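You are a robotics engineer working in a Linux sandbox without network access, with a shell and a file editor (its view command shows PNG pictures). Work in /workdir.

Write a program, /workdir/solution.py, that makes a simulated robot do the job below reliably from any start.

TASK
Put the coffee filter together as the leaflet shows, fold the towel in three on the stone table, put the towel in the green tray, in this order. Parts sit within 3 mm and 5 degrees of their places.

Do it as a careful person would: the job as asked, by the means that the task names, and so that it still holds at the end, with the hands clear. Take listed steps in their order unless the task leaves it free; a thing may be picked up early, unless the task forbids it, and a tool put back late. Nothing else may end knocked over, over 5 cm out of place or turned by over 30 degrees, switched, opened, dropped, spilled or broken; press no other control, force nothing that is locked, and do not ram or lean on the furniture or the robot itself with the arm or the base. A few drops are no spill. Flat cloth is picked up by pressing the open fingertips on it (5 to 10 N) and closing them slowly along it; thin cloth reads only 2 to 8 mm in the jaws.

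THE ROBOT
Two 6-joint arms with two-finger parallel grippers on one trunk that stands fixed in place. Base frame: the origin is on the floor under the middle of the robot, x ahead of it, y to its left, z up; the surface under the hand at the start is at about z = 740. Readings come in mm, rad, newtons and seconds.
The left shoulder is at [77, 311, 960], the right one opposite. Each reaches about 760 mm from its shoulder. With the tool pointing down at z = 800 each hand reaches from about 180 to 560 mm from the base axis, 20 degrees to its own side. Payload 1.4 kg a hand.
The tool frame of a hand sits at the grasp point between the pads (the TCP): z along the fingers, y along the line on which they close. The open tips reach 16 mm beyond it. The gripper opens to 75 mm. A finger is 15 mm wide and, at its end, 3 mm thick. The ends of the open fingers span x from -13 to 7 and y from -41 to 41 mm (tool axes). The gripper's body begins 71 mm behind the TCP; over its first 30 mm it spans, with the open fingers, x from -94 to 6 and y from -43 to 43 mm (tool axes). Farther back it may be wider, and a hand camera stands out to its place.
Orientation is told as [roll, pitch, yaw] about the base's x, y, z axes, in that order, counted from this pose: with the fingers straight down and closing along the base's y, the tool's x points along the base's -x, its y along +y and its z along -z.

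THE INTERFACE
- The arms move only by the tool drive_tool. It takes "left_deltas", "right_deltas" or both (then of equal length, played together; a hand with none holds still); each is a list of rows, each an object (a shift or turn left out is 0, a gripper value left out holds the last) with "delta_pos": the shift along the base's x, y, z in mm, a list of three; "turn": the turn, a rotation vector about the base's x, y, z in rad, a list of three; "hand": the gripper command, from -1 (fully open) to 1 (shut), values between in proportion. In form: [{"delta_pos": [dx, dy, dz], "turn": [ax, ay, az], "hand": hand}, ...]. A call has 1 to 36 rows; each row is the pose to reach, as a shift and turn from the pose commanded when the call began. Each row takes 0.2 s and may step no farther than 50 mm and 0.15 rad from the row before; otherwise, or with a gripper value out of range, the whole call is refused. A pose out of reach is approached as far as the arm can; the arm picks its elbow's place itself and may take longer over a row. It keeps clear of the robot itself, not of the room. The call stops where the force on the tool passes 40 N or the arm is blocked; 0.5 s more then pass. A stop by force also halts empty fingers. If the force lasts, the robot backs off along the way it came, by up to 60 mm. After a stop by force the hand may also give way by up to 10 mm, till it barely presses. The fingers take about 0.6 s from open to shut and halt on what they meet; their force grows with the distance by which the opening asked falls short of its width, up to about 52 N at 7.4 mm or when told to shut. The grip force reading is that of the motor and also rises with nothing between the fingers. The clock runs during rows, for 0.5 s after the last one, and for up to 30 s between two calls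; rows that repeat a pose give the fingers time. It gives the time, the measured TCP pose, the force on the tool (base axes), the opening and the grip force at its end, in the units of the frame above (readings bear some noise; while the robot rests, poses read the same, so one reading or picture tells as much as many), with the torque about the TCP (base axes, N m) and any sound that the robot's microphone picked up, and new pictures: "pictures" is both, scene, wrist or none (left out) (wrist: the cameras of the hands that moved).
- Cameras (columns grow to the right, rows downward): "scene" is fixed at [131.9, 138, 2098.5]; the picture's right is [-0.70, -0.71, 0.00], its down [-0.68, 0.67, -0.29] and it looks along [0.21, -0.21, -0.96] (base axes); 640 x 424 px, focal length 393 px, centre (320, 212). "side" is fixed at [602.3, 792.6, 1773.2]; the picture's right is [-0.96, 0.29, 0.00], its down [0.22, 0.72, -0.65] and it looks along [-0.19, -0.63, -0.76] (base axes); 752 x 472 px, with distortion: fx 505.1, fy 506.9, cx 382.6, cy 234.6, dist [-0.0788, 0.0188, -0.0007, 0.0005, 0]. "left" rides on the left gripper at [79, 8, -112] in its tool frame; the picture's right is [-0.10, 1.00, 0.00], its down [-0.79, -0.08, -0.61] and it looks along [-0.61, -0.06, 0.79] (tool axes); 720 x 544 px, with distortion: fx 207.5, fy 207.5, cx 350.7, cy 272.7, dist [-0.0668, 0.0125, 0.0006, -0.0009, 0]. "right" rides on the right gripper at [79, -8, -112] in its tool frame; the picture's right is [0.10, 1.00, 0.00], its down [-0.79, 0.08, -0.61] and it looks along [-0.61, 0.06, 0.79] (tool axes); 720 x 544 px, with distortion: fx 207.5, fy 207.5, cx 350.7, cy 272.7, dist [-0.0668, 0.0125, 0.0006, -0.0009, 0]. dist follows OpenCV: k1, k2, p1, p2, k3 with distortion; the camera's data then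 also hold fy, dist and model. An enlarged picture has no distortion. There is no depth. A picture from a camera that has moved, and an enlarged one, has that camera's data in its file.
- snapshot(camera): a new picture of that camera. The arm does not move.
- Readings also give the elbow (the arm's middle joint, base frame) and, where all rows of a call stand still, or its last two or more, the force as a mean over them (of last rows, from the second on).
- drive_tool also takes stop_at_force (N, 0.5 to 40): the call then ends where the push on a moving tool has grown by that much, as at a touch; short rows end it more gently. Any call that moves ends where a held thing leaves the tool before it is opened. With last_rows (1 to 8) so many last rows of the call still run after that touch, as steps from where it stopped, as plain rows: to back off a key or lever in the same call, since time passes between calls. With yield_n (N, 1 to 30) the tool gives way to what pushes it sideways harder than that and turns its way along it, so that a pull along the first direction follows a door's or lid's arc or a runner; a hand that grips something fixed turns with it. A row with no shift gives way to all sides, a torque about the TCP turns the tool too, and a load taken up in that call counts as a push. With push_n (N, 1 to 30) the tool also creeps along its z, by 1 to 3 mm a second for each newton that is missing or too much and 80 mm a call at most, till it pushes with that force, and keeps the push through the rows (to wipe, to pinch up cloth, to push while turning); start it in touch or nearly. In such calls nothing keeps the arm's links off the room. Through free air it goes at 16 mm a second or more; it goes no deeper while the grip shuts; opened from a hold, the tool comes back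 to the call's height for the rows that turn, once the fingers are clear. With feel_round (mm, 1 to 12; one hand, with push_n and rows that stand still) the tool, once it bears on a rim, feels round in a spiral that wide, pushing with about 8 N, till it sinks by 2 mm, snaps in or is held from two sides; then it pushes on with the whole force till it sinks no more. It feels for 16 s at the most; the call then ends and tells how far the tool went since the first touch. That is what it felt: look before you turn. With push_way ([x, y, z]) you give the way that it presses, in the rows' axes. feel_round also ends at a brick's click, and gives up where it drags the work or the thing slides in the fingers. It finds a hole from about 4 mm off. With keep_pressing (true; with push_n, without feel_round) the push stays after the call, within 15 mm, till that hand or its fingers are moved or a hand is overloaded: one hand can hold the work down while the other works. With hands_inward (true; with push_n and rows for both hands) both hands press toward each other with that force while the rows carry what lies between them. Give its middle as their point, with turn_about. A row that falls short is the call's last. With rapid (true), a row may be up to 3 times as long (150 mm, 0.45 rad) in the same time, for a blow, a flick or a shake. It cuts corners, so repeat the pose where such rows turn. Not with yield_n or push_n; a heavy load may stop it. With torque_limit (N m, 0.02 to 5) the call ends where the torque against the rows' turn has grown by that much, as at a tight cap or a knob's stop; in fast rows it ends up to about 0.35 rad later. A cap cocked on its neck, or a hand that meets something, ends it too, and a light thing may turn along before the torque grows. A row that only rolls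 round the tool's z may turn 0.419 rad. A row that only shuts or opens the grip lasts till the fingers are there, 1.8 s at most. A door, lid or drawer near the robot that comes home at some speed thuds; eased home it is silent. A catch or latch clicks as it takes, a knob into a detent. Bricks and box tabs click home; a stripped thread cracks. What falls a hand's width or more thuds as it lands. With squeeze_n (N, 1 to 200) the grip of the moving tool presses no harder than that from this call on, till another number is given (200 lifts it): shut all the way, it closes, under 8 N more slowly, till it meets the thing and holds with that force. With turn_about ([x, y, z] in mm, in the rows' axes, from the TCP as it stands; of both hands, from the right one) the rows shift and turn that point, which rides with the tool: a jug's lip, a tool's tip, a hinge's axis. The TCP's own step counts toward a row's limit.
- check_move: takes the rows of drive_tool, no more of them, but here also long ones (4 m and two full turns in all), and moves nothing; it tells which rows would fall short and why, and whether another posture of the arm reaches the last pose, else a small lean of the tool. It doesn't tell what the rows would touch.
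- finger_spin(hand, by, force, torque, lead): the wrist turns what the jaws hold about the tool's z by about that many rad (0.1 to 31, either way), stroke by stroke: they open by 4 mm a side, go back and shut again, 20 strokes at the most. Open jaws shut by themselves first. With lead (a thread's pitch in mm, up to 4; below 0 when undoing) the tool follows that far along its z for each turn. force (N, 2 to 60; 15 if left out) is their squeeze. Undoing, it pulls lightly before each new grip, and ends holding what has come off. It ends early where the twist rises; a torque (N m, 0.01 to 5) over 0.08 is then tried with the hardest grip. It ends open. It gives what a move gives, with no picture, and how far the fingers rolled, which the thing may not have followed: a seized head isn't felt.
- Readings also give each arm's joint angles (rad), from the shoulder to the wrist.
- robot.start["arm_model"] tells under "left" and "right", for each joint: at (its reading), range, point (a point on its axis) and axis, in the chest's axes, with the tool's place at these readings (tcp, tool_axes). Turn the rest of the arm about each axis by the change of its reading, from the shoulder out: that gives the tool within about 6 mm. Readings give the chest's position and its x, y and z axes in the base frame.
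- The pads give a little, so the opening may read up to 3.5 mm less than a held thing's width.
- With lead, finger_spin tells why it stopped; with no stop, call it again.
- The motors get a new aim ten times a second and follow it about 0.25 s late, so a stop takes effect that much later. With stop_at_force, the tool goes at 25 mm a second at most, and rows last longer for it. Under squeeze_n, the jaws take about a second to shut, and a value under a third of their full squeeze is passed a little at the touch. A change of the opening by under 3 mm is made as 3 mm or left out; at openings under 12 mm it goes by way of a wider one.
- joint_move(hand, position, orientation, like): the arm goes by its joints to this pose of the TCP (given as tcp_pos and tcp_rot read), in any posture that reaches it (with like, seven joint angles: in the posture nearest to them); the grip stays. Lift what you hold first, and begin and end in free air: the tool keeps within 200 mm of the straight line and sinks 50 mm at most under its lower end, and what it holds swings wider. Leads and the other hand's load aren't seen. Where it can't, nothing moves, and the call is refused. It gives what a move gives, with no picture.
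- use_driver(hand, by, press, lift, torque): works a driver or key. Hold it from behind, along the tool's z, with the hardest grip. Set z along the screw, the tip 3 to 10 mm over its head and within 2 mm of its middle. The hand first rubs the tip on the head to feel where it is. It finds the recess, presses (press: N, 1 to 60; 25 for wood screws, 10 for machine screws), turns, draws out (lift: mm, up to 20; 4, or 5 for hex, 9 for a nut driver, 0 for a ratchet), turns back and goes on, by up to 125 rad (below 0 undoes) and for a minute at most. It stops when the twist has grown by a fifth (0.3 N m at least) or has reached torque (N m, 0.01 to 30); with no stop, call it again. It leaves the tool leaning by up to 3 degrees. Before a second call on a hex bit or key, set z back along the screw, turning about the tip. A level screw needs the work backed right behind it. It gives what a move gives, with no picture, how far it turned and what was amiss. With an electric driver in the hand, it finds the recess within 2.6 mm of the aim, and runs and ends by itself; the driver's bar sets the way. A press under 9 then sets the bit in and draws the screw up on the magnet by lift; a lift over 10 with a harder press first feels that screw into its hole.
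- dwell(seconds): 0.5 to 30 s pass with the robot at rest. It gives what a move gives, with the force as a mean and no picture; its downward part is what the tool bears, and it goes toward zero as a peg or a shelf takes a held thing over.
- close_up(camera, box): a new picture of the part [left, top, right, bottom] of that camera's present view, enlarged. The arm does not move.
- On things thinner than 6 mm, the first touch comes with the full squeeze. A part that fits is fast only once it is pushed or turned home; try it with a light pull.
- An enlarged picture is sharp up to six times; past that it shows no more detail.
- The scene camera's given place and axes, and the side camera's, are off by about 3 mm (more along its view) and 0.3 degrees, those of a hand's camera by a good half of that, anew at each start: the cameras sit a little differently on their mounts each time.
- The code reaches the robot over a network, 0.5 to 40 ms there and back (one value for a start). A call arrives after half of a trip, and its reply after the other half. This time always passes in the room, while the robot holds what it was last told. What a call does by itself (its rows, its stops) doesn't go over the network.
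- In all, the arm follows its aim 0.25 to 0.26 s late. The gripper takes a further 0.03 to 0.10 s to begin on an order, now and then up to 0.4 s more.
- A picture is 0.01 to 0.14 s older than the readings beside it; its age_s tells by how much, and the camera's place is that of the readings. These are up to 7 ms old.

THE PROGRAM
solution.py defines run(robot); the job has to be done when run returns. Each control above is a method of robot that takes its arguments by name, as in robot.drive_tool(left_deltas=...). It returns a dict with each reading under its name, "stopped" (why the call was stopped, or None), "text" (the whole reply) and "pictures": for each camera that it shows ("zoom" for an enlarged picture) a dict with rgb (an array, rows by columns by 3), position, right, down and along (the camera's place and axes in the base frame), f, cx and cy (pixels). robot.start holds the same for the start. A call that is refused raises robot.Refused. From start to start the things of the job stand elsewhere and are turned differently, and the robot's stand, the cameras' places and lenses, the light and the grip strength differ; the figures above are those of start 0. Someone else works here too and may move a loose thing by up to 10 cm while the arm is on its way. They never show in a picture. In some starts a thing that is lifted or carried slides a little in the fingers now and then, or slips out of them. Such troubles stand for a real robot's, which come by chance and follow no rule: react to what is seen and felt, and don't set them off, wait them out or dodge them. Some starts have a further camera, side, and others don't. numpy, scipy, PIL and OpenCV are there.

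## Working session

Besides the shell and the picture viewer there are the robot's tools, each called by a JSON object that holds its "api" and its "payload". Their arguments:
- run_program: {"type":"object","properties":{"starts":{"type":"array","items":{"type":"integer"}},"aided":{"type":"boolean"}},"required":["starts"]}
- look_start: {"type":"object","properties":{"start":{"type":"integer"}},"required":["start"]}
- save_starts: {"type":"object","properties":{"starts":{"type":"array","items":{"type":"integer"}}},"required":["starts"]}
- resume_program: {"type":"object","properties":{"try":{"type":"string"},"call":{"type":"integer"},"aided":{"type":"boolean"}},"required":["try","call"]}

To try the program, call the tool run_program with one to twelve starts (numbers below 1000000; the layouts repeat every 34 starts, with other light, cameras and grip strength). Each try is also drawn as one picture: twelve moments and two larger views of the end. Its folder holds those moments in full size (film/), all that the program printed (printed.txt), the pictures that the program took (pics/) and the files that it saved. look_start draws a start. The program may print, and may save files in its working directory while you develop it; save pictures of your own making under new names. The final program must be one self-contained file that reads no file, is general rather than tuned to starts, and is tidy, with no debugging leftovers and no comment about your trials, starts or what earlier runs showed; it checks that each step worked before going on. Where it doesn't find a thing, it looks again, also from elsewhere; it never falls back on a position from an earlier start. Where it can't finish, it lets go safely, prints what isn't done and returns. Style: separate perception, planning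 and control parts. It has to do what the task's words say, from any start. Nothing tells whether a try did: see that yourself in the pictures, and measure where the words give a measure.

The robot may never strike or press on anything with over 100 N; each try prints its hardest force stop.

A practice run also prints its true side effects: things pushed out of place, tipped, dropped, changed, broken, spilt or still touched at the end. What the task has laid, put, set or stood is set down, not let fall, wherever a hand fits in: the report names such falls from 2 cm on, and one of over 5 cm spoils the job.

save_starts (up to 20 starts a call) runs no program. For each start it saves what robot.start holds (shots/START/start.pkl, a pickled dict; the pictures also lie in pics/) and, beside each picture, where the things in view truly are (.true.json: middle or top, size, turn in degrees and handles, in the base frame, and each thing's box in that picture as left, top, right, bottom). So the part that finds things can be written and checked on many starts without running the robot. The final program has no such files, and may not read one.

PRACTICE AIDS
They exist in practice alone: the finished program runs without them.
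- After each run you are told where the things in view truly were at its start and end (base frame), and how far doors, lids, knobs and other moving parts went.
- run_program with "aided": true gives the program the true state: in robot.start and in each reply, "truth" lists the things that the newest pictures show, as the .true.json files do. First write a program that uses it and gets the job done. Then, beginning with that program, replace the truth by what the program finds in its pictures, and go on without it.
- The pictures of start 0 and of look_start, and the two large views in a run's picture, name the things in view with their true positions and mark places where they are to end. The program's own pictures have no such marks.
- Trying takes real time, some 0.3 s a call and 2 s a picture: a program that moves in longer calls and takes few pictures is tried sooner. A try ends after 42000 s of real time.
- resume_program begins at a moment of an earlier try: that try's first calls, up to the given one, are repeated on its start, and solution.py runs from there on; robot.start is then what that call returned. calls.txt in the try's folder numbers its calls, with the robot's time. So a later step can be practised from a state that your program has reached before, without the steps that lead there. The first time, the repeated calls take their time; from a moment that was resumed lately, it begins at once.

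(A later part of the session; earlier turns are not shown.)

```bash
cd /workdir; cat src/g_control.py src/h_job.py
```

```text
# ======================================================================== control

class Arm:
    """One arm: its readings, its true pose and an estimate of the pose last commanded."""

    FRICTION = np.array([0.0015, 0.005, 0.003, 0.013, 0.011, 0.013])

    def __init__(self, side, start):
        self.side, self.sign = side, 1.0 if side == "left" else -1.0
        self.kinematics = Kinematics(start["arm_model"][side], start["chest position"], start["chest axes"])
        self.errors = ArmErrors(self.kinematics)
        self.lean, self.lead, self.unsure = np.zeros(6), np.zeros(6), True
        self.read(start)
        self.aim = self.pose

    def read(self, reply):
        self.joints = np.array(reply[self.side + "_joint angles"], float)[Kinematics.JOINTS]
        self.read_pose = (np.array(reply[self.side + "_tcp_pos"], float), attitude(*reply[self.side + "_tcp_rot"]))
        self.opening = float(reply[self.side + "_opening"])
        self.force = np.array(reply[self.side + "_contact_force"], float)

    @property
    def angles(self):
        return self.joints + self.errors.shift(self.joints, self.lean)

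    @property
    def pose(self):
        return self.kinematics.forward(self.angles)

    def reaches(self, position, axes, margin=0.08):
        """For each pose, whether all joints keep this margin to the ends of their ranges."""
        q = self.kinematics.inverse(position, axes) - self.errors.values[:6]
        low, high = self.kinematics.limits.T
        bent = q[..., 2] > self.kinematics.straight_elbow + 0.2 + 2.5 * margin
        return bent & np.all((q > low + margin) & (q < high - margin), axis=-1)

    def angles_for(self, position, axes):
        """The true joint angles for a pose, with the fingers leaning outward where only that reaches."""
        hinge = at(-left_of(heading(self.kinematics.bearing(position))), 0)
        choices = Rotation.from_rotvec(np.arange(0.0, 1.0, 0.02)[:, None] * hinge).as_matrix() @ axes
        good = self.reaches(position, choices, 0.0)
        if not good.any():
            raise Failure(f"the {self.side} hand cannot reach {np.round(position).tolist()}")
        return self.kinematics.inverse(position, choices[good.argmax()])

    def reading_for(self, angles, lean):
        return angles - self.errors.shift(angles - self.errors.values[:6], lean)

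    def least_tilt(self, point, yaw, own=np.zeros(3), margin=0.08):
        """The least outward tilt at which the tool's point own reaches each point; inf if none does."""
        tilts = np.arange(0.0, 1.55, 0.05)
        axes = attitude(0.0, -tilts, np.asarray(yaw)[..., None])
        good = self.reaches(np.asarray(point)[..., None, :] - axes @ own, axes, margin)
        return np.where(good.any(-1), tilts[good.argmax(-1)], np.inf)

    def commands(self, path, reversal):
        """Joint commands along a path, each led by the friction that the joint will meet."""
        q, lean, lead, plan = self.angles, self.lean, self.lead, []
        for position, axes, _ in path:
            goal = self.angles_for(position, axes)
            new_lean = np.clip(lean + (goal - q) / (0.001 + 0.15 * self.FRICTION), -1, 1)
            lead = lead + reversal * (new_lean - lean) * self.FRICTION
            q, lean = goal, new_lean
            plan.append((self.reading_for(goal, lean) + lead, lean))
        return plan

    def arrived(self, command, lean, moved, plain):
        """Update the friction estimate after a call that ended at this command."""
        expected = lean * self.FRICTION
        surprise = command - self.joints - expected
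        odd = not plain or np.any(abs(surprise) > 0.02 + self.FRICTION)
        self.lean = lean
        self.lead = expected if odd or self.unsure else expected + np.where(moved, 0.5, 1.0) * surprise
        self.unsure = odd


def line(start, position=None, axes=None, opening=None, step=40.0, count=None):
    """Waypoints (position, axes, opening) on the straight way from start."""
    position = start[0] if position is None else np.asarray(position, float)
    turn = np.zeros(3) if axes is None else rotvec(axes @ start[1].T)
    count = count or int(max(1, np.ceil(norm(position - start[0]) / step), np.ceil(norm(turn) / 0.12)))
    return [(start[0] + (position - start[0]) * i / count, rotation(turn * i / count) @ start[1], opening)
            for i in range(1, count + 1)]


def through(start, poses, step=40.0):
    """Waypoints from start through poses given as (position, axes) or (position, axes, opening)."""
    path = []
    for pose in poses:
        path += line(path[-1] if path else start, *pose, step=step)
    return path


def stretched(path, count):
    """The same path in count waypoints."""
    poses = []
    for u in np.linspace(0, len(path) - 1, count + 1)[1:]:
        (p0, r0, _), (p1, r1, opening) = path[int(u)], path[int(np.ceil(u))]
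        poses.append((p0 + (p1 - p0) * (u % 1), rotation(rotvec(r1 @ r0.T) * (u % 1)) @ r0, opening))
    return poses


class Rig:
    """The robot's arms and cameras, in true poses."""

    def __init__(self, robot):
        self.robot = robot
        self.arms = {side: Arm(side, robot.start) for side in SIDES}
        self.scene_error = np.zeros(6)
        self.lenses = {name: View(robot.start["pictures"][name]) for name in SIDES + ("scene",)}
        for side, arm in self.arms.items():
            position, axes = arm.read_pose
            self.lenses[side] = self.lenses[side].moved(axes.T, -axes.T @ position)
        self.stopped, self.cut_short, self.still = None, False, True

    def take(self, reply):
        for arm in self.arms.values():
            arm.read(reply)
        self.cut_short = bool(reply["stopped"]) or "stopped in row" in reply["text"]
        self.stopped, self.still = reply["stopped"], False

    def rest(self):
        """Let the arms come to rest, so that a picture fits the readings."""
        if not self.still:
            self.take(self.robot.dwell(seconds=0.5))
            self.still = True

    @staticmethod
    def rows(arm, commands, openings):
        p0, r0 = arm.kinematics.forward(arm.joints + arm.lead)
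        rows = []
        for command, opening in zip(commands, openings):
            position, axes = arm.kinematics.forward(command)
            rows.append({"delta_pos": (position - p0).tolist(), "turn": rotvec(axes @ r0.T).tolist()})
            if opening is not None:
                rows[-1]["hand"] = float(np.clip(1 - 2 * opening / FULL_OPENING, -1, 1))
        return rows

    def schedule(self, paths, reversal):
        """For each arm (command, lean, opening) per row, with steps that are too long divided."""
        count = max(len(path) for path in paths.values())
        plans, parts = {}, np.ones(count, int)
        for side, path in paths.items():
            arm = self.arms[side]
            path = path + path[-1:] * (count - len(path))
            plans[side] = [(arm.joints + arm.lead, arm.lean, None)] + [
                (command, lean, point[2]) for (command, lean), point in zip(arm.commands(path, reversal), path)]
            poses = [arm.kinematics.forward(entry[0]) for entry in plans[side]]
            for i, ((p0, r0), (p1, r1)) in enumerate(zip(poses, poses[1:])):
                size = max(norm(p1 - p0) / 49, norm(rotvec(r1 @ r0.T)) / 0.147)
                parts[i] = max(parts[i], 1 if size < 1 else np.ceil(1.2 * size))
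        return {side: [(a[0] + (b[0] - a[0]) * (k + 1) / n, b[1], b[2])
                       for a, b, n in zip(plan, plan[1:], parts) for k in range(n)] for side, plan in plans.items()}

    def play(self, paths, reversal=1.0, **options):
        """Move the hands along their paths together; tells whether they got to the ends."""
        plans = self.schedule(paths, reversal)
        count, whole = len(next(iter(plans.values()))), True
        size = int(np.ceil(count / np.ceil(count / 36)))
        for first in range(0, count, size):
            chunks = {side: plan[first:first + size] for side, plan in plans.items()}
            before = {side: self.arms[side].joints for side in chunks}
            rows = {side + "_deltas": self.rows(self.arms[side], [c[0] for c in chunk], [c[2] for c in chunk])
                    for side, chunk in chunks.items()}
            self.take(self.robot.drive_tool(**rows, **options))
            for side, chunk in chunks.items():
                arm = self.arms[side]
                gaps = [norm(entry[0] - arm.joints) for entry in chunk]
                short = self.cut_short or norm(arm.kinematics.forward(chunk[-1][0])[0] - arm.read_pose[0]) > 25
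                command, lean, _ = chunk[int(np.argmin(gaps))] if short else chunk[-1]
                arm.arrived(command, lean, abs(arm.joints - before[side]) > 0.003, not short)
                whole &= not short
            if not whole:
                break
        for side, path in paths.items():
            self.arms[side].aim = path[-1][:2] if whole else self.arms[side].pose
        return whole

    def move(self, side, position=None, axes=None, opening=None, step=40.0, **options):
        return self.play({side: line(self.arms[side].aim, position, axes, opening, step)}, **options)

    def move_all(self, poses, step=40.0, **options):
        """Take several hands through their poses, in step with each other from pose to pose."""
        paths = {side: [] for side in poses}
        for goals in zip(*poses.values()):
            starts = {side: paths[side][-1] if paths[side] else self.arms[side].aim for side in poses}
            count = max(len(line(starts[side], *goal, step=step)) for side, goal in zip(poses, goals))
            for side, goal in zip(poses, goals):
                paths[side] += line(starts[side], *goal, count=count)
        return self.play(paths, **options)

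    def settle(self, poses, tolerance=1.5, tries=3):
        """Work off what friction has left between the hands and their poses."""
        for _ in range(tries):
            paths = {}
            for side, (position, axes) in poses.items():
                p, r = self.arms[side].pose
                if norm(p - position) > tolerance or norm(rotvec(r @ axes.T)) > 0.012 * tolerance:
                    self.arms[side].unsure = True
                    self.arms[side].lead = self.arms[side].lean * Arm.FRICTION
                    paths[side] = line((p, r), position, axes, step=15.0)
            if not paths:
                break
            self.play(paths, reversal=0.75)

    def shift(self, side, way, **options):
        """Move a hand by this much from where it truly is, without turning it."""
        start = self.arms[side].pose
        return self.play({side: line(start, start[0] + way, step=10.0)}, **options)

    def nudge(self, side, own, goal, tolerance, tries=4):
        """Bring the tool's point own to the goal with the three stiff joints alone."""
        arm = self.arms[side]
        for _ in range(tries):
            self.rest()
            position, axes, points, hinges = arm.kinematics.chain(arm.angles)
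            point = position + axes @ own
            if norm((goal - point) * [1, 1, 0.6]) < tolerance:
                break
            step = np.linalg.solve(np.cross(hinges[:3], point - points[:3]).T, goal - point)
            self.play({side: [(*arm.kinematics.forward(arm.angles + np.r_[step, 0, 0, 0]), None)]}, reversal=0.7)

    def stand(self, openings, **options):
        """Work the fingers through these openings (None holds) with no step of the arms."""
        rows = {side + "_deltas": [{} if w is None else {"hand": float(np.clip(1 - 2 * w / FULL_OPENING, -1, 1))}
                                   for w in widths] for side, widths in openings.items()}
        self.take(self.robot.drive_tool(**rows, **options))
        if "push_n" in options:
            for side in openings:
                arm = self.arms[side]
                arm.aim, arm.unsure = arm.pose, True

    def is_clear(self, paths):
        """Whether the robot itself finds these paths free and in reach."""
        rows = {}
        for side, path in paths.items():
            arm = self.arms[side]
            commands = [command for command, _ in arm.commands(path[::-1][::1 + len(path) // 36][::-1], 0.0)]
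            rows[side + "_deltas"] = self.rows(arm, commands, [None] * len(commands))
        return "short" not in self.robot.check_move(**rows)["text"]

    def true_view(self, camera, view):
        if camera == "scene":
            return correct_scene(view, self.scene_error)
        arm = self.arms[camera]
        return arm.errors.correct(view, arm.joints, arm.lean)

    def lens(self, camera):
        """A camera as it now truly stands, without a new picture."""
        if camera == "scene":
            return self.true_view(camera, self.lenses[camera])
        position, axes = self.arms[camera].read_pose
        return self.true_view(camera, self.lenses[camera].moved(axes, position))

    def raw_picture(self, camera):
        self.rest()
        return View(self.robot.snapshot(camera=camera)["pictures"][camera])

    def picture(self, camera):
        return self.true_view(camera, self.raw_picture(camera))

    def close_up(self, camera, points):
        """An enlarged picture that holds these points, as far as the camera sees them."""
        self.rest()
        lens = self.lens(camera)
        pixels = np.clip(lens.project(points), 0, lens.size)
        low, high = pixels.min(0), pixels.max(0)
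        half = lens.size * np.clip(np.max((high - low) / lens.size), 1 / 6, 0.95) / 2
        middle = np.clip((low + high) / 2, half, lens.size - half)
        box = [int(round(v)) for v in np.r_[middle - half, middle + half]]
        return self.true_view(camera, View(self.robot.close_up(camera=camera, box=box)["pictures"]["zoom"]))


def around(point, radius):
    """Points that bound a ball."""
    return np.asarray(point, float) + radius * np.r_[np.eye(3), -np.eye(3)]


# ======================================================================== the job: common steps

SAFE_Z = TRAVEL_Z + FINGERTIP[2]


class Bench:
    """The rig and what is known of the table."""

    def __init__(self, rig):
        self.rig = rig
        self.slabs, self.posts, self.table_colours = {}, [], {}

    @property
    def room(self):
        return Room(self.slab("tray"), self.slab("board"), self.posts)

    def slab(self, name):
        return Rect(self.slabs[name][:2], self.slabs[name][2], *SLABS[name][0])

    def rest_pose(self, side):
        arm = self.rig.arms[side]
        return at(arm.kinematics.base + [115, 30 * arm.sign], 1030), attitude(0.0, -0.35, 0.0)

    def way_up(self, side):
        """A pose straight above the hand, clear of all that stands on the table."""
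        arm = self.rig.arms[side]
        position, axes = arm.aim
        if position[2] >= SAFE_Z:
            return position, axes
        return np.array([max(position[0], 270.0), position[1], SAFE_Z]), axes

    def park(self, sides=SIDES):
        """Draw the hands back over the platform, out of the scene camera's view of the table."""
        sides = [side for side in sides if norm(self.rig.arms[side].aim[0] - self.rest_pose(side)[0]) > 20]
        if sides:
            self.rig.move_all({side: [self.way_up(side), self.rest_pose(side)] for side in sides}, step=46.0)

    def survey_poses(self, side):
        """Varied hand poses from which the camera sees the tray and the board."""
        arm = self.rig.arms[side]
        middle = np.mean([place[:2] for place in self.slabs.values()], axis=0)
        bearing = np.clip(arm.kinematics.bearing(middle), -0.85, 0.85)
        poses = []
        for swing, reach, z, tilt, turn in ((0.0, 290, 960, 0.05, 0.35), (-0.45, 330, 885, 0.0, -0.3),
                                            (-0.4, 420, 900, 0.0, 0.6), (-0.15, 510, 930, 0.4, 0.9),
                                            (0.1, 490, 940, 0.35, -0.1), (0.15, 400, 885, -0.1, -0.4),
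                                            (0.1, 340, 900, 0.0, 0.8)):
            direction = bearing - arm.sign * swing
            position = at(arm.kinematics.base + reach * heading(direction), z)
            position[0] = max(position[0], 280.0)
            yaw = direction + arm.sign * turn
            tilt = max(tilt, arm.least_tilt(position, yaw, margin=0.15))
            if tilt < 1.0:
                poses.append((position, attitude(0.0, -tilt, yaw)))
        return poses

    def calibrate(self):
        """Find the tray and the board, and with them the errors of the arms and the scene camera."""
        rig = self.rig
        self.park()
        scene = rig.raw_picture("scene")
        self.slabs = {name: find_slab(scene, name) for name in SLABS}
        shots = []
        for side in SIDES:
            arm = rig.arms[side]
            for pose in self.survey_poses(side):
                rig.move(side, *pose, step=46.0)
                view = rig.raw_picture(side)
                shots.append((view, side, arm.joints, arm.lean))
            self.table_colours[side] = np.median([table_colour(shot[0]) for shot in shots if shot[1] == side], axis=0)
            self.park([side])
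        self.table_colours["scene"] = table_colour(scene)
        errors, rig.scene_error, self.slabs, misfit = calibrate(
            {side: arm.kinematics for side, arm in rig.arms.items()}, [scene], shots, self.slabs)
        for side, arm in rig.arms.items():
            arm.errors = errors[side]
            arm.aim = arm.pose
        return misfit, scene, shots
```

```bash
cd /workdir; cat src/l_filter_job.py; cat dev/fl.py dev/e13.py dev/harness.py dev/cl0.py dev/z_wrap.py dev/mk.sh
```

```text
# ======================================================================== the job: the filter

class FilterJob:
    """Stack the chamber on the cup, lower the plunger into it and put the lid on."""

    def __init__(self, bench):
        self.bench, self.rig = bench, bench.rig
        self.planner = FilterPlanner(self.rig.arms, bench.slab("tray"), bench.slab("board"))
        self.arm = self.planner.arm
        self.side = self.arm.side
        self.loose, self.stack = {}, []

    def everything(self):
        return list(self.loose.values()) + self.stack

    def safe_z(self):
        return max([part.post()[3] for part in self.everything()] + [BOARD_Z + CHAMBER.height + 8]) + 22

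    def look(self, middle, radius):
        view = self.rig.close_up(self.side, around(middle, radius))
        return view, steel(view, self.bench.table_colours[self.side])

    def look_at(self, part, reach):
        view, shine = self.look(part.centre, part.kind.radius + reach + 12)
        return track(view, shine, part, reach, 4.0, 0.1)

    def go_and_look(self, xy):
        route = self.planner.look_route(xy, self.safe_z() + 25)
        return route is not None and self.rig.play(route.paths({self.side: FULL_OPENING}))

    def identify(self, eye, ray, wanted):
        """Fits of each wanted kind to the round face that lies on a ray."""
        def on_ray(z):
            return eye + ray * (z - eye[2]) / ray[2]

        guesses = [Part(kind, on_ray(BOARD_Z - 2 + level)) for kind, level in wanted.items()]
        middle = on_ray(BOARD_Z + np.mean(list(wanted.values())))
        if not self.go_and_look(middle):
            return []
        view, shine = self.look(middle, 72)
        return [track(view, shine, guess, 11.0, 8.0, 0.25) for guess in guesses]

    def likeness(self, part, level):
        """How well a fit shows, and how well its height suits a part that stands on the board or the table."""
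        foot = Part(part.kind, part.centre - (level - part.kind.level) * part.axis, part.axis)
        on_board = part.tilt < 0.07 and self.planner.board.distance(foot.point(0)) < 3
        error = foot.lowest - (BOARD_Z if on_board else TABLE_Z)
        return part.seen - (error / 12) ** 2 - (part.tilt > 0.5)

    def sightings(self):
        """Rays to round steel faces: from the scene camera, then from the hand at several places."""
        board, colours = self.planner.board, self.bench.table_colours
        self.bench.park()
        view = self.rig.close_up("scene", around(at(board.middle, BOARD_Z), 250))
        yield view.position, steel_discs(view, colours["scene"], board.middle)
        for along in (-110, 0, 110):
            if self.go_and_look(board.point(along, 0)):
                view = self.rig.picture(self.side)
                yield view.position, steel_discs(view, colours[self.side], board.middle)

    def survey(self, kinds):
        """Find the loose parts of these kinds and the top of the stack."""
        wanted = {kind: kind.level for kind in kinds}
        if self.stack:
            top = self.stack[-1].kind
            wanted[top] = top.seat + top.level
        fits = []
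        for eye, rays in self.sightings():
            for ray in rays:
                if any(norm(np.cross(row[0][1].centre - eye, ray)) < 22 for row in fits):
                    continue
                row = sorted(((self.likeness(part, wanted[part.kind]), part) for part in self.identify(eye, ray, wanted)),
                             key=lambda entry: -entry[0])
                if row and row[0][0] > 0.3:
                    fits.append(row)
                table = [{part.kind: (worth, part) for worth, part in row} for row in fits]
                choices = [[row[kind] for row, kind in zip(rows, wanted)]
                           for rows in itertools.permutations(table, len(wanted))]
                best = max(choices, key=lambda choice: sum(worth for worth, _ in choice), default=None)
                if best and min(worth for worth, _ in best) > 0.2:
                    self.loose = {part.kind: part for _, part in best if part.kind in kinds}
                    if self.stack:
                        self.restack(best[-1][1])
                    return
        raise Failure("a part of the filter is not to be found upright")

    def restack(self, top):
        """Take the place of the whole stack from that of its top part."""
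        cup = Part(CUP, top.point(CUP.level - top.kind.seat), top.axis)
        self.stack = [seated(part.kind, cup) for part in self.stack]

    def travel(self, position, axes, hanging, opening=None):
        """Go over all parts to a pose, with something that hangs this far below the TCP."""
        z = self.safe_z() + hanging
        start, first_axes = self.arm.aim
        poses = [(at(start, max(z, start[2])), first_axes), (at(position, max(z, position[2])), axes, opening),
                 (position, axes)]
        return self.rig.play({self.side: through(self.arm.aim, poses)})

    def pick(self, part, axes):
        """Take a part and lift it; gives it in the tool's frame, or None."""
        kind, rig, side = part.kind, self.rig, self.side
        self.travel(part.point(kind.height + 22) - axes @ PAD, axes, 20, jaw_width(kind))
        found = self.look_at(part, 9.0)
        if found.seen < 0.5:
            return None
        rig.nudge(side, PAD, found.point(kind.height + 22), 1.5)
        rig.shift(side, found.point(kind.grip_level) - self.pad(), stop_at_force=9.0)
        rig.nudge(side, PAD, found.point(kind.grip_level), 1.2, 3)
        position, axes = self.arm.pose
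        rig.stand({side: [0.0]}, squeeze_n=20.0)
        rig.shift(side, 20 * found.axis)
        return self.in_hand(found.moved(axes.T, -axes.T @ position), 5.0)

    def pad(self):
        position, axes = self.arm.pose
        return position + axes @ PAD

    def placed(self, held):
        position, axes = self.arm.pose
        return held.moved(axes, position)

    def in_hand(self, held, reach, picture=None):
        """The held part anew in the tool's frame, or None if the hand has lost it."""
        if abs(self.arm.opening - held.kind.grip_width) > 5:
            return None
        picture = picture or self.look(self.placed(held).centre, 50)
        found = track(*picture, self.placed(held), reach, reach, reach / 40)
        position, axes = self.arm.pose
        return found.moved(axes.T, -axes.T @ position) if found.seen > 0.3 else held

    def line_up(self, held, axes, under, gap):
        """Hold the part this far over the rim of the one under it; gives both anew, or None for a lost one."""
        axes = turn_onto(axes @ held.axis, under.axis) @ axes
        self.rig.move(self.side, under.centre + gap * under.axis - axes @ held.point(0), axes, step=15.0)
        for _ in range(3):
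            self.rig.nudge(self.side, held.point(0), under.centre + gap * under.axis, 0.9 if gap < 10 else 2.0)
            picture = self.look((under.centre + self.placed(held).centre) / 2, 40 + (gap + held.kind.level) / 4)
            held = self.in_hand(held, 3.0, picture)
            found = track(*picture, under, 2.5 if gap < 10 else 8.0, 0.7 if gap < 10 else 2.0, 0.01, 1.1 if gap < 10 else 1.5)
            if held is None or found.seen < 0.4:
                return held, None
            under = found
            miss = norm(np.cross(self.placed(held).point(0) - under.centre, under.axis))
            if gap > 10 or miss < 0.9:
                break
        return held, under

    def lower(self, held, goal):
        """Lower the held part till it bears; gives how far it is above its goal."""
        self.rig.shift(self.side, (goal.point(0) - self.placed(held).point(0)) @ UP * goal.axis - 4 * goal.axis,
                       stop_at_force=6.0)
        return (self.placed(held).point(0) - goal.point(0))[2]

    def release(self, kind):
        self.rig.stand({self.side: [24.0 if kind is PLUNGER else jaw_width(kind)] * 2})
        self.rig.shift(self.side, max(self.safe_z() + 8 - self.pad()[2], 30) * UP)

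    def set_cup(self):
        cup = self.loose[CUP]
        others = [part for part in self.loose.values() if part is not cup]
        goal = self.planner.site(cup, others)
        if goal is not None:
            take, give = self.planner.grasp(cup, goal, others)
            held = self.pick(cup, take)
            if held is None:
                return False
            give = turn_onto(give @ held.axis, UP) @ give
            self.rig.move(self.side, goal.point(14) - give @ held.point(0), give, step=15.0)
            self.rig.nudge(self.side, held.point(0), goal.point(10), 2.0)
            self.lower(held, goal)
            self.release(CUP)
            cup = self.look_at(goal, 8.0)
            if cup.seen < 0.5 or cup.tilt > 0.05:
                return False
        del self.loose[CUP]
        self.stack = [Part(CUP, cup.centre)]
        return True

    def add(self, kind):
        part, under = self.loose[kind], self.stack[-1]
        attitudes = self.planner.grasp(part, seated(kind, self.stack[0]), [p for p in self.everything() if p is not part])
        if attitudes is None:
            raise Failure(f"the hand cannot take the {kind.name}")
        held = self.pick(part, attitudes[0])
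        if held is None:
            return False
        del self.loose[kind]
        axes = attitudes[1]
        self.travel(under.centre + 28 * UP - axes @ held.point(0), axes, kind.grip_level + 12)
        held, under = self.line_up(held, axes, under, 28.0)
        for attempt in range(4):
            if held is None or under is None:
                return False
            held, under = self.line_up(held, axes, under, 4.0)
            if held is None or under is None:
                return False
            self.restack(under)
            goal = seated(kind, self.stack[0])
            above = self.lower(held, goal)
            self.note("lowered", held, above)
            if above > 4 and attempt:
                self.rig.stand({self.side: [None] * 2}, push_n=6.0, push_way=[0, 0, -1], feel_round=3.0)
                above = (self.placed(held).point(0) - goal.point(0))[2]
                self.note("felt", held, above)
            if above < 4 or (kind is PLUNGER and above < 25):
                break
            self.rig.shift(self.side, 14 * UP)
        self.release(kind)
        if kind is not PLUNGER:
            self.stack.append(goal)
        top = self.look_at(self.stack[-1], 6.0)
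        self.note("top", top, (top.centre - self.stack[-1].centre))
        return True
TN={'cup':'plain filter cup','chamber':'pierced filter chamber','plunger':'filter plunger','lid':'filter lid'}
def tr(J,n): t=J.rig.robot.truth[TN[n]]; return t['centre'],t['tilt']
_track=track; FD={'ims':{},'J':None}
def track(view,shine,guess,*a):
    p=_track(view,shine,guess,*a); J=FD['J']; spy=J.rig.robot; n=spy.n
    if n not in FD['ims']: FD['ims']={n:np.clip(view.rgb*1.4,0,255).astype(np.uint8),'k':0}; FD['rec']=[]
    im=FD['ims'][n]; k=FD['ims']['k']; FD['ims']['k']+=1
    for q,col in ((guess,(255,255,0)),(p,(0,255,0) if p.seen>.3 else (255,0,0))):
        R=turn_onto(UP,q.axis)
        for u in view.project(q.centre+at(heading(np.arange(0,6.28,.2))*q.kind.radius,0)@R.T): cv2.circle(im,(int(u[0]),int(u[1])),2,col,-1)
    cv2.putText(im,'%d #%d %s %.2f t%.1f'%(start_no(),n,p.kind.name,p.seen,np.degrees(p.tilt)),(5,28+28*k),0,.9,(255,255,255),2); cv2.imwrite('p_%03d.png'%n,im[...,::-1])
    t=spy.truth.get(TN[p.kind.name]); e=p.point(p.kind.height/2)-t['centre']-toff(J.bench) if t else None
    if p.seen>.25 or a[0]<10: print('TRACK #%d'%n,p.kind.name,'seen %.2f'%p.seen,'moved',p.centre-guess.centre,'tilt %.1f/%s'%(np.degrees(p.tilt),t and t['tilt']),'err',e)
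    FD['rec'].append((guess,a,p)); pickle.dump((view,J.bench.table_colours[J.side],FD['rec'],dict(spy.truth),toff(J.bench),J.arm.pose),open('p_%03d.pkl'%n,'wb'))
    return p
def note(J,tag,p,x):
    J.rig.robot.snapshot(camera=J.side); T=J.rig.robot.truth; c=np.array(T[TN['cup']]['centre'])
    print('NOTE',tag,p.kind.name,np.round(x,1),{n:((np.array(T[TN[n]]['centre'])-c).tolist(),T[TN[n]]['tilt']) for n in TN if n!='cup' and TN[n] in T and norm((np.array(T[TN[n]]['centre'])-c)[:2])<30},'cup',c,T[TN['cup']]['tilt'])
    side_view(J.rig.robot,c+[0,0,60],70); cv2.imwrite('s_%03d.png'%J.rig.robot.n,J.rig.robot.last['pictures']['zoom']['rgb'][...,::-1])
FilterJob.note=note
def run(robot):
    B=begin(robot); J=FilterJob(B); FD['J']=J
    J.survey([CUP,CHAMBER,PLUNGER,LID]); print('STEP survey')
    print('STEP cup',J.set_cup())
    for k in (CHAMBER,PLUNGER,LID):
        ok=J.add(k); print('STEP',k.name,ok)
        if not ok: break
    B.park()


# ---- development harness
import os, sys, time, pickle
np.set_printoptions(precision=1,suppress=True,linewidth=170)
def start_no(): return int(os.getcwd().split('_start')[1].split('_')[0])
def _register():
    import types
    m=types.ModuleType(__name__); m.__dict__.update(globals()); sys.modules[__name__]=m
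class Spy:
    def __init__(s,robot):
        _register()
        s.r=robot; s.start=robot.start; s.Refused=robot.Refused; s.n=0; s.t0=time.time(); s.t=0
        s.truth={t['name']:t for t in robot.start.get('truth',[])}
        sys.stdout=open('log.txt','w',buffering=1)
    def __getattr__(s,name):
        if name.startswith('__'): raise AttributeError(name)
        def call(**kw):
            r=getattr(s.r,name)(**kw); s.n+=1; s.last=r; s.t=r.get('time_s',s.t)
            for t in r.get('truth',[]): s.truth[t['name']]=t
            notes=[l for l in r.get('text','').split('\n') if not l.startswith(('time_s','left_','right_','chest','left joints allow','right joints allow','taken','every row')) and 'of its own' not in l and l.strip()]
            if name=='drive_tool':
                print('#%d t=%.0f/%.0f'%(s.n,s.t,time.time()-s.t0),*['%s[%d] %s F%s op %s'%(h[0],len(kw[h+'_deltas']),r[h+'_tcp_pos'],r[h+'_contact_force'],r[h+'_opening']) for h in SIDES if h+'_deltas' in kw],{k:v for k,v in kw.items() if 'deltas' not in k} or '',*[n[:220] for n in notes])
            elif notes and name!='dwell': print('#%d'%s.n,name,*[n[:220] for n in notes])
            return r
        return call
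def checkpoint(obj,rig,name):
    spy=rig.robot; rig.stand({'left':[None]}); rig.robot=None
    pickle.dump((obj,spy.n,spy.truth),open('ck_%s.pkl'%name,'wb')); rig.robot=spy; print('CHECKPOINT',name,spy.n)
def restore(robot,run,name):
    _register()
    obj,n,truth=pickle.load(open('/workdir/runs/%s_start%d/ck_%s.pkl'%(run,start_no(),name),'rb'))
    spy=Spy(robot); spy.n=n; spy.truth=truth; obj.rig.robot=spy; return obj
def side_view(spy,P,rad):
    if not hasattr(Spy,'sv'): Spy.sv=View(spy.start['pictures']['side'] if 'side' in spy.start.get('pictures',{}) else spy.snapshot(camera='side')['pictures']['side'])
    v=Spy.sv; u=v.project(np.array(P,float)); h=v.size*np.clip(2*rad*v.focal[0]/norm(v.position-P)/v.size[1],1/6,.95)/2; u=np.clip(u,h,v.size-h)
    spy.close_up(camera='side',box=[int(a) for a in np.r_[u-h,u+h]])
def toff(B):
    T=B.rig.robot.truth; return at((B.slabs['tray'][:2]-T['green tray']['centre'][:2]+B.slabs['board'][:2]-T['coffee filter board']['centre'][:2])/2,0)
def look(B,rad=260,park=True,tag=''):
    if park: B.park()
    spy=B.rig.robot; z=B.rig.close_up('scene',around(spy.truth['towel']['centre'],rad)); t=spy.truth['towel']; C=np.array(t['own_corners'])
    print('LOOK #%d'%spy.n,tag,C.astype(int).tolist(),[int(norm(C[i]-C[i-1])) for i in range(4)],t['lies_open'],t['top_z'],{k:v for k,v in t.items() if k not in('name','centre','corners','own_corners','lies_open','top_z','box')} or '')
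    g=Grid((430,B.mid),300,1.25); im=sample(z.rgb,g.pixels(z,741))[::-1,::-1].copy(); cv2.putText(im,'%d #%d %s'%(start_no(),spy.n,tag),(5,20),0,.7,(255,255,0),2); cv2.imwrite('top_%03d.png'%spy.n,im[...,::-1])
    pickle.dump((z,t,B.slabs,toff(B)),open('look_%03d.pkl'%spy.n,'wb'))
    return C+toff(B),np.array(t['centre'])+toff(B)
def begin(robot):
    spy=Spy(robot); rig=Rig(spy); B=Bench(rig); s=start_no()
    mis,scene,shots=B.calibrate(); pickle.dump((scene,shots,spy.truth),open('cal.pkl','wb'))
    print('CAL',{k:(len(v),round(float(np.median(v)),2)) for k,v in mis.items()},*[np.r_[np.degrees(a.errors.values[:6]),a.errors.values[6:]] for a in rig.arms.values()],B.slabs['tray'][:2]-spy.truth['green tray']['centre'][:2],B.slabs['board'][:2]-spy.truth['coffee filter board']['centre'][:2])
    B.mid=(B.slabs['tray'][1]+90+B.slabs['board'][1]-65)/2
    checkpoint(B,rig,'cal'); return B

_run=run
def run(robot):
    import traceback
    try: _run(robot)
    except Exception: print('EXC',traceback.format_exc())
#!/bin/bash
# usage: mk.sh [dev files...] -> solution.py = src/*.py + dev files
cd /workdir/dev; if [ $# -gt 0 ]; then cat $(LC_ALL=C ls ../src/*.py) "$@" z_wrap.py; else cat $(LC_ALL=C ls ../src/*.py); fi > /workdir/solution.py; python3 -m py_compile /workdir/solution.py
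```

```bash
cd /workdir; ls runs/019_start19 | head -80; cut -c1-230 runs/019_start19/log.txt | grep -v "^#" | head -80
```

```text
cal.pkl
calls.txt
ck_cal.pkl
film
film.png
log.txt
p_053.pkl
p_053.png
p_056.pkl
p_056.png
p_059.pkl
p_059.png
p_062.pkl
p_062.png
p_065.pkl
p_065.png
p_075.pkl
p_075.png
p_084.pkl
p_084.png
p_087.pkl
p_087.png
p_099.pkl
p_099.png
p_105.pkl
p_105.png
p_110.pkl
p_110.png
p_113.pkl
p_113.png
p_122.pkl
p_122.png
p_125.pkl
p_125.png
p_137.pkl
p_137.png
p_140.pkl
p_140.png
p_150.pkl
p_150.png
p_155.pkl
p_155.png
p_167.pkl
p_167.png
p_173.pkl
p_173.png
p_178.pkl
p_178.png
p_183.pkl
p_183.png
p_186.pkl
p_186.png
p_197.pkl
p_197.png
pics
printed.txt
s_116.png
s_128.png
s_131.png
s_143.png
s_146.png
s_152.png
s_189.png
solution.py
CAL {'scene': (191, 0.26), 'left': (703, 0.34), 'right': (640, 0.57)} [-0.5  0.   1.   1.  -2.1  4.2  0.7  1.5] [-0.4  0.6  0.   2.2 -0.3  0.7  0.7  1. ] [-11.3  -1.8] [-8.8 -4.1]
CHECKPOINT cal 48
TRACK #53 cup seen 1.00 moved [-0.4  1.3 -5.1] tilt 12.6/13 err [ 1.5 -0.8 -3.4]
TRACK #53 chamber seen 1.00 moved [ -1.9   4.3 -15.1] tilt 12.6/0 err [ -95.6 -108.7  -16.2]
TRACK #56 cup seen 0.94 moved [0.4 2.5 6.2] tilt 1.0/13 err [ 96.7 108.1   7.2]
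TRACK #56 chamber seen 0.94 moved [-0.5  6.3 -3.8] tilt 1.1/0 err [-0.4 -0.9 -5.7]
TRACK #59 plunger seen 0.88 moved [-0.4 -2.9 -3.3] tilt 1.5/0 err [ 2.7 -1.1 -5.4]
TRACK #59 lid seen 0.27 moved [  5.3   1.5 -10.4] tilt 21.0/14 err [-156.5  -16.8   -9.8]
TRACK #62 plunger seen 1.00 moved [-22.9  -0.4  39.7] tilt 14.2/0 err [145.7  15.2  37. ]
TRACK #62 lid seen 0.99 moved [-2.1  4.3 -6.1] tilt 14.3/14 err [ 1.6 -2.3 -5.2]
STEP survey
TRACK #65 cup seen 0.91 moved [0.8 1.2 1.5] tilt 12.6/13 err [ 2.1  0.3 -1.9]
TRACK #75 cup seen 0.76 moved [ 0.4 -0.3 -0.2] tilt 12.4/13 err [ 1.6 -0.3 -2.8]
TRACK #84 cup seen 0.99 moved [-2.1  0.5 -3.8] tilt 1.7/0 err [ 0.1 -1.3 -3.8]
STEP cup True
TRACK #87 chamber seen 0.96 moved [ 1.1 -1.   1.5] tilt 1.2/0 err [ 0.6 -1.5 -4.3]
TRACK #99 chamber seen 0.74 moved [1.3 0.9 0.2] tilt 1.3/0 err [ 0.9 -1.9 -4.5]
TRACK #105 chamber seen 0.48 moved [-0.9  0.1 -1.4] tilt 1.0/2 err [ 1.7 -1.4 -4.9]
TRACK #105 cup seen 0.94 moved [-0.2  0.3  1.6] tilt 0.8/0 err [ 0.6 -1.4 -2.2]
TRACK #110 chamber seen 0.51 moved [ 0.7 -0.3  0.3] tilt 1.6/1 err [ 3.8 -1.1 -5. ]
TRACK #110 cup seen 1.00 moved [0.4 0.8 0.2] tilt 0.9/0 err [ 0.9 -0.6 -2. ]
TRACK #113 chamber seen 0.58 moved [-0.4  0.4 -0.2] tilt 1.6/1 err [ 2.3 -0.8 -4.1]
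TRACK #113 cup seen 1.00 moved [-0.2  0.1  0.1] tilt 1.2/0 err [ 0.7 -0.6 -2. ]
NOTE lowered chamber 8.1 {'chamber': ([0.0, 1.0, 63.0], 5)} cup [244. 222. 777.] 0
TRACK #122 chamber seen 0.53 moved [ 2.3 -1.1  0.8] tilt 5.5/6 err [ 3.1 -1.6 -4.2]
TRACK #122 cup seen 0.82 moved [-2.8 -0.1  0.1] tilt 1.3/0 err [ 0.8 -0.7 -1.8]
TRACK #125 chamber seen 0.52 moved [-0.3  0.2 -0. ] tilt 6.1/7 err [ 3.1 -1.2 -4.2]
TRACK #125 cup seen 0.98 moved [-0.3  0.2  0.1] tilt 1.5/0 err [ 0.5 -0.6 -1.7]
NOTE lowered chamber 5.6 {'chamber': ([1.0, -1.0, 60.0], 9)} cup [243. 222. 777.] 0
NOTE felt chamber 4.4 {'chamber': ([2.0, -1.0, 59.0], 10)} cup [242. 223. 777.] 0
TRACK #137 chamber seen 0.76 moved [ 1.  -0.9  1.1] tilt 4.5/4 err [ 1.7 -1.5 -4.2]
TRACK #137 cup seen 1.00 moved [-2.   0.8 -0.2] tilt 1.5/0 err [ 0.  -0.9 -1.9]
TRACK #140 chamber seen 0.73 moved [-0.1  0.3 -0.4] tilt 5.0/5 err [ 2.3 -1.  -4.4]
TRACK #140 cup seen 1.00 moved [-0.1  0.3 -0.2] tilt 1.6/0 err [-0.  -0.7 -2.1]
NOTE lowered chamber 6.6 {'chamber': ([3.0, 0.0, 60.0], 5)} cup [240. 224. 777.] 0
NOTE felt chamber 2.3 {'chamber': ([0.0, 0.0, 56.0], 1)} cup [242. 223. 777.] 0
TRACK #150 chamber seen 1.00 moved [ 1.2 -2.7  2.8] tilt 0.6/0 err [ 2.4 -1.4 -4.3]
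NOTE top chamber [ 1.2 -2.7  2.8] {'chamber': ([0.0, 0.0, 56.0], 0)} cup [242. 223. 777.] 0
STEP chamber True
TRACK #155 plunger seen 0.89 moved [-0.3 -0.7  1.3] tilt 1.9/0 err [ 2.5 -1.5 -4.1]
TRACK #167 plunger seen 0.83 moved [-2.3  0.   0.4] tilt 2.4/1 err [ 2.2 -1.9 -3.8]
TRACK #173 plunger seen 0.70 moved [-1.   0.8 -0.4] tilt 2.0/3 err [ 2.8 -1.2 -4.2]
TRACK #173 chamber seen 1.00 moved [ 0.7 -2.7  3.4] tilt 1.1/0 err [ 1.9 -1.7 -3.7]
TRACK #178 plunger seen 0.49 moved [-6.3  2.2 13.2] tilt 9.1/1 err [-4.4 -2.4  8.5]
TRACK #178 chamber seen 1.00 moved [ 0.4  1.1 -0.1] tilt 1.0/0 err [ 2.4 -0.6 -3.8]
TRACK #183 plunger seen 0.27 moved [-3.8  1.2  4.7] tilt 13.4/4 err [-6.2 -2.3 13.9]
TRACK #183 chamber seen 1.00 moved [ 3.8 -0.9  0.9] tilt 1.0/2 err [ 3.  -0.4 -3.9]
TRACK #186 plunger seen 0.37 moved [-3.2  1.2  3.6] tilt 12.3/4 err [-6.4 -2.1 13.2]
TRACK #186 chamber seen 1.00 moved [ 3.1 -1.3  1.1] tilt 1.3/3 err [ 3.8 -0.6 -2.8]
NOTE lowered plunger 25.8 {'chamber': ([7.0, -2.0, 55.0], 7), 'plunger': ([3.0, -1.0, 56.0], 2)} cup [246. 222. 780.] 7
TRACK #197 plunger seen 0.47 moved [-1.5  5.8 11.4] tilt 13.0/12 err [-4.8  4.  22.6]
TRACK #197 chamber seen 0.00 moved [0. 0. 0.] tilt 1.3/4 err [-5.2  2.4 -3.8]
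STEP plunger False
```

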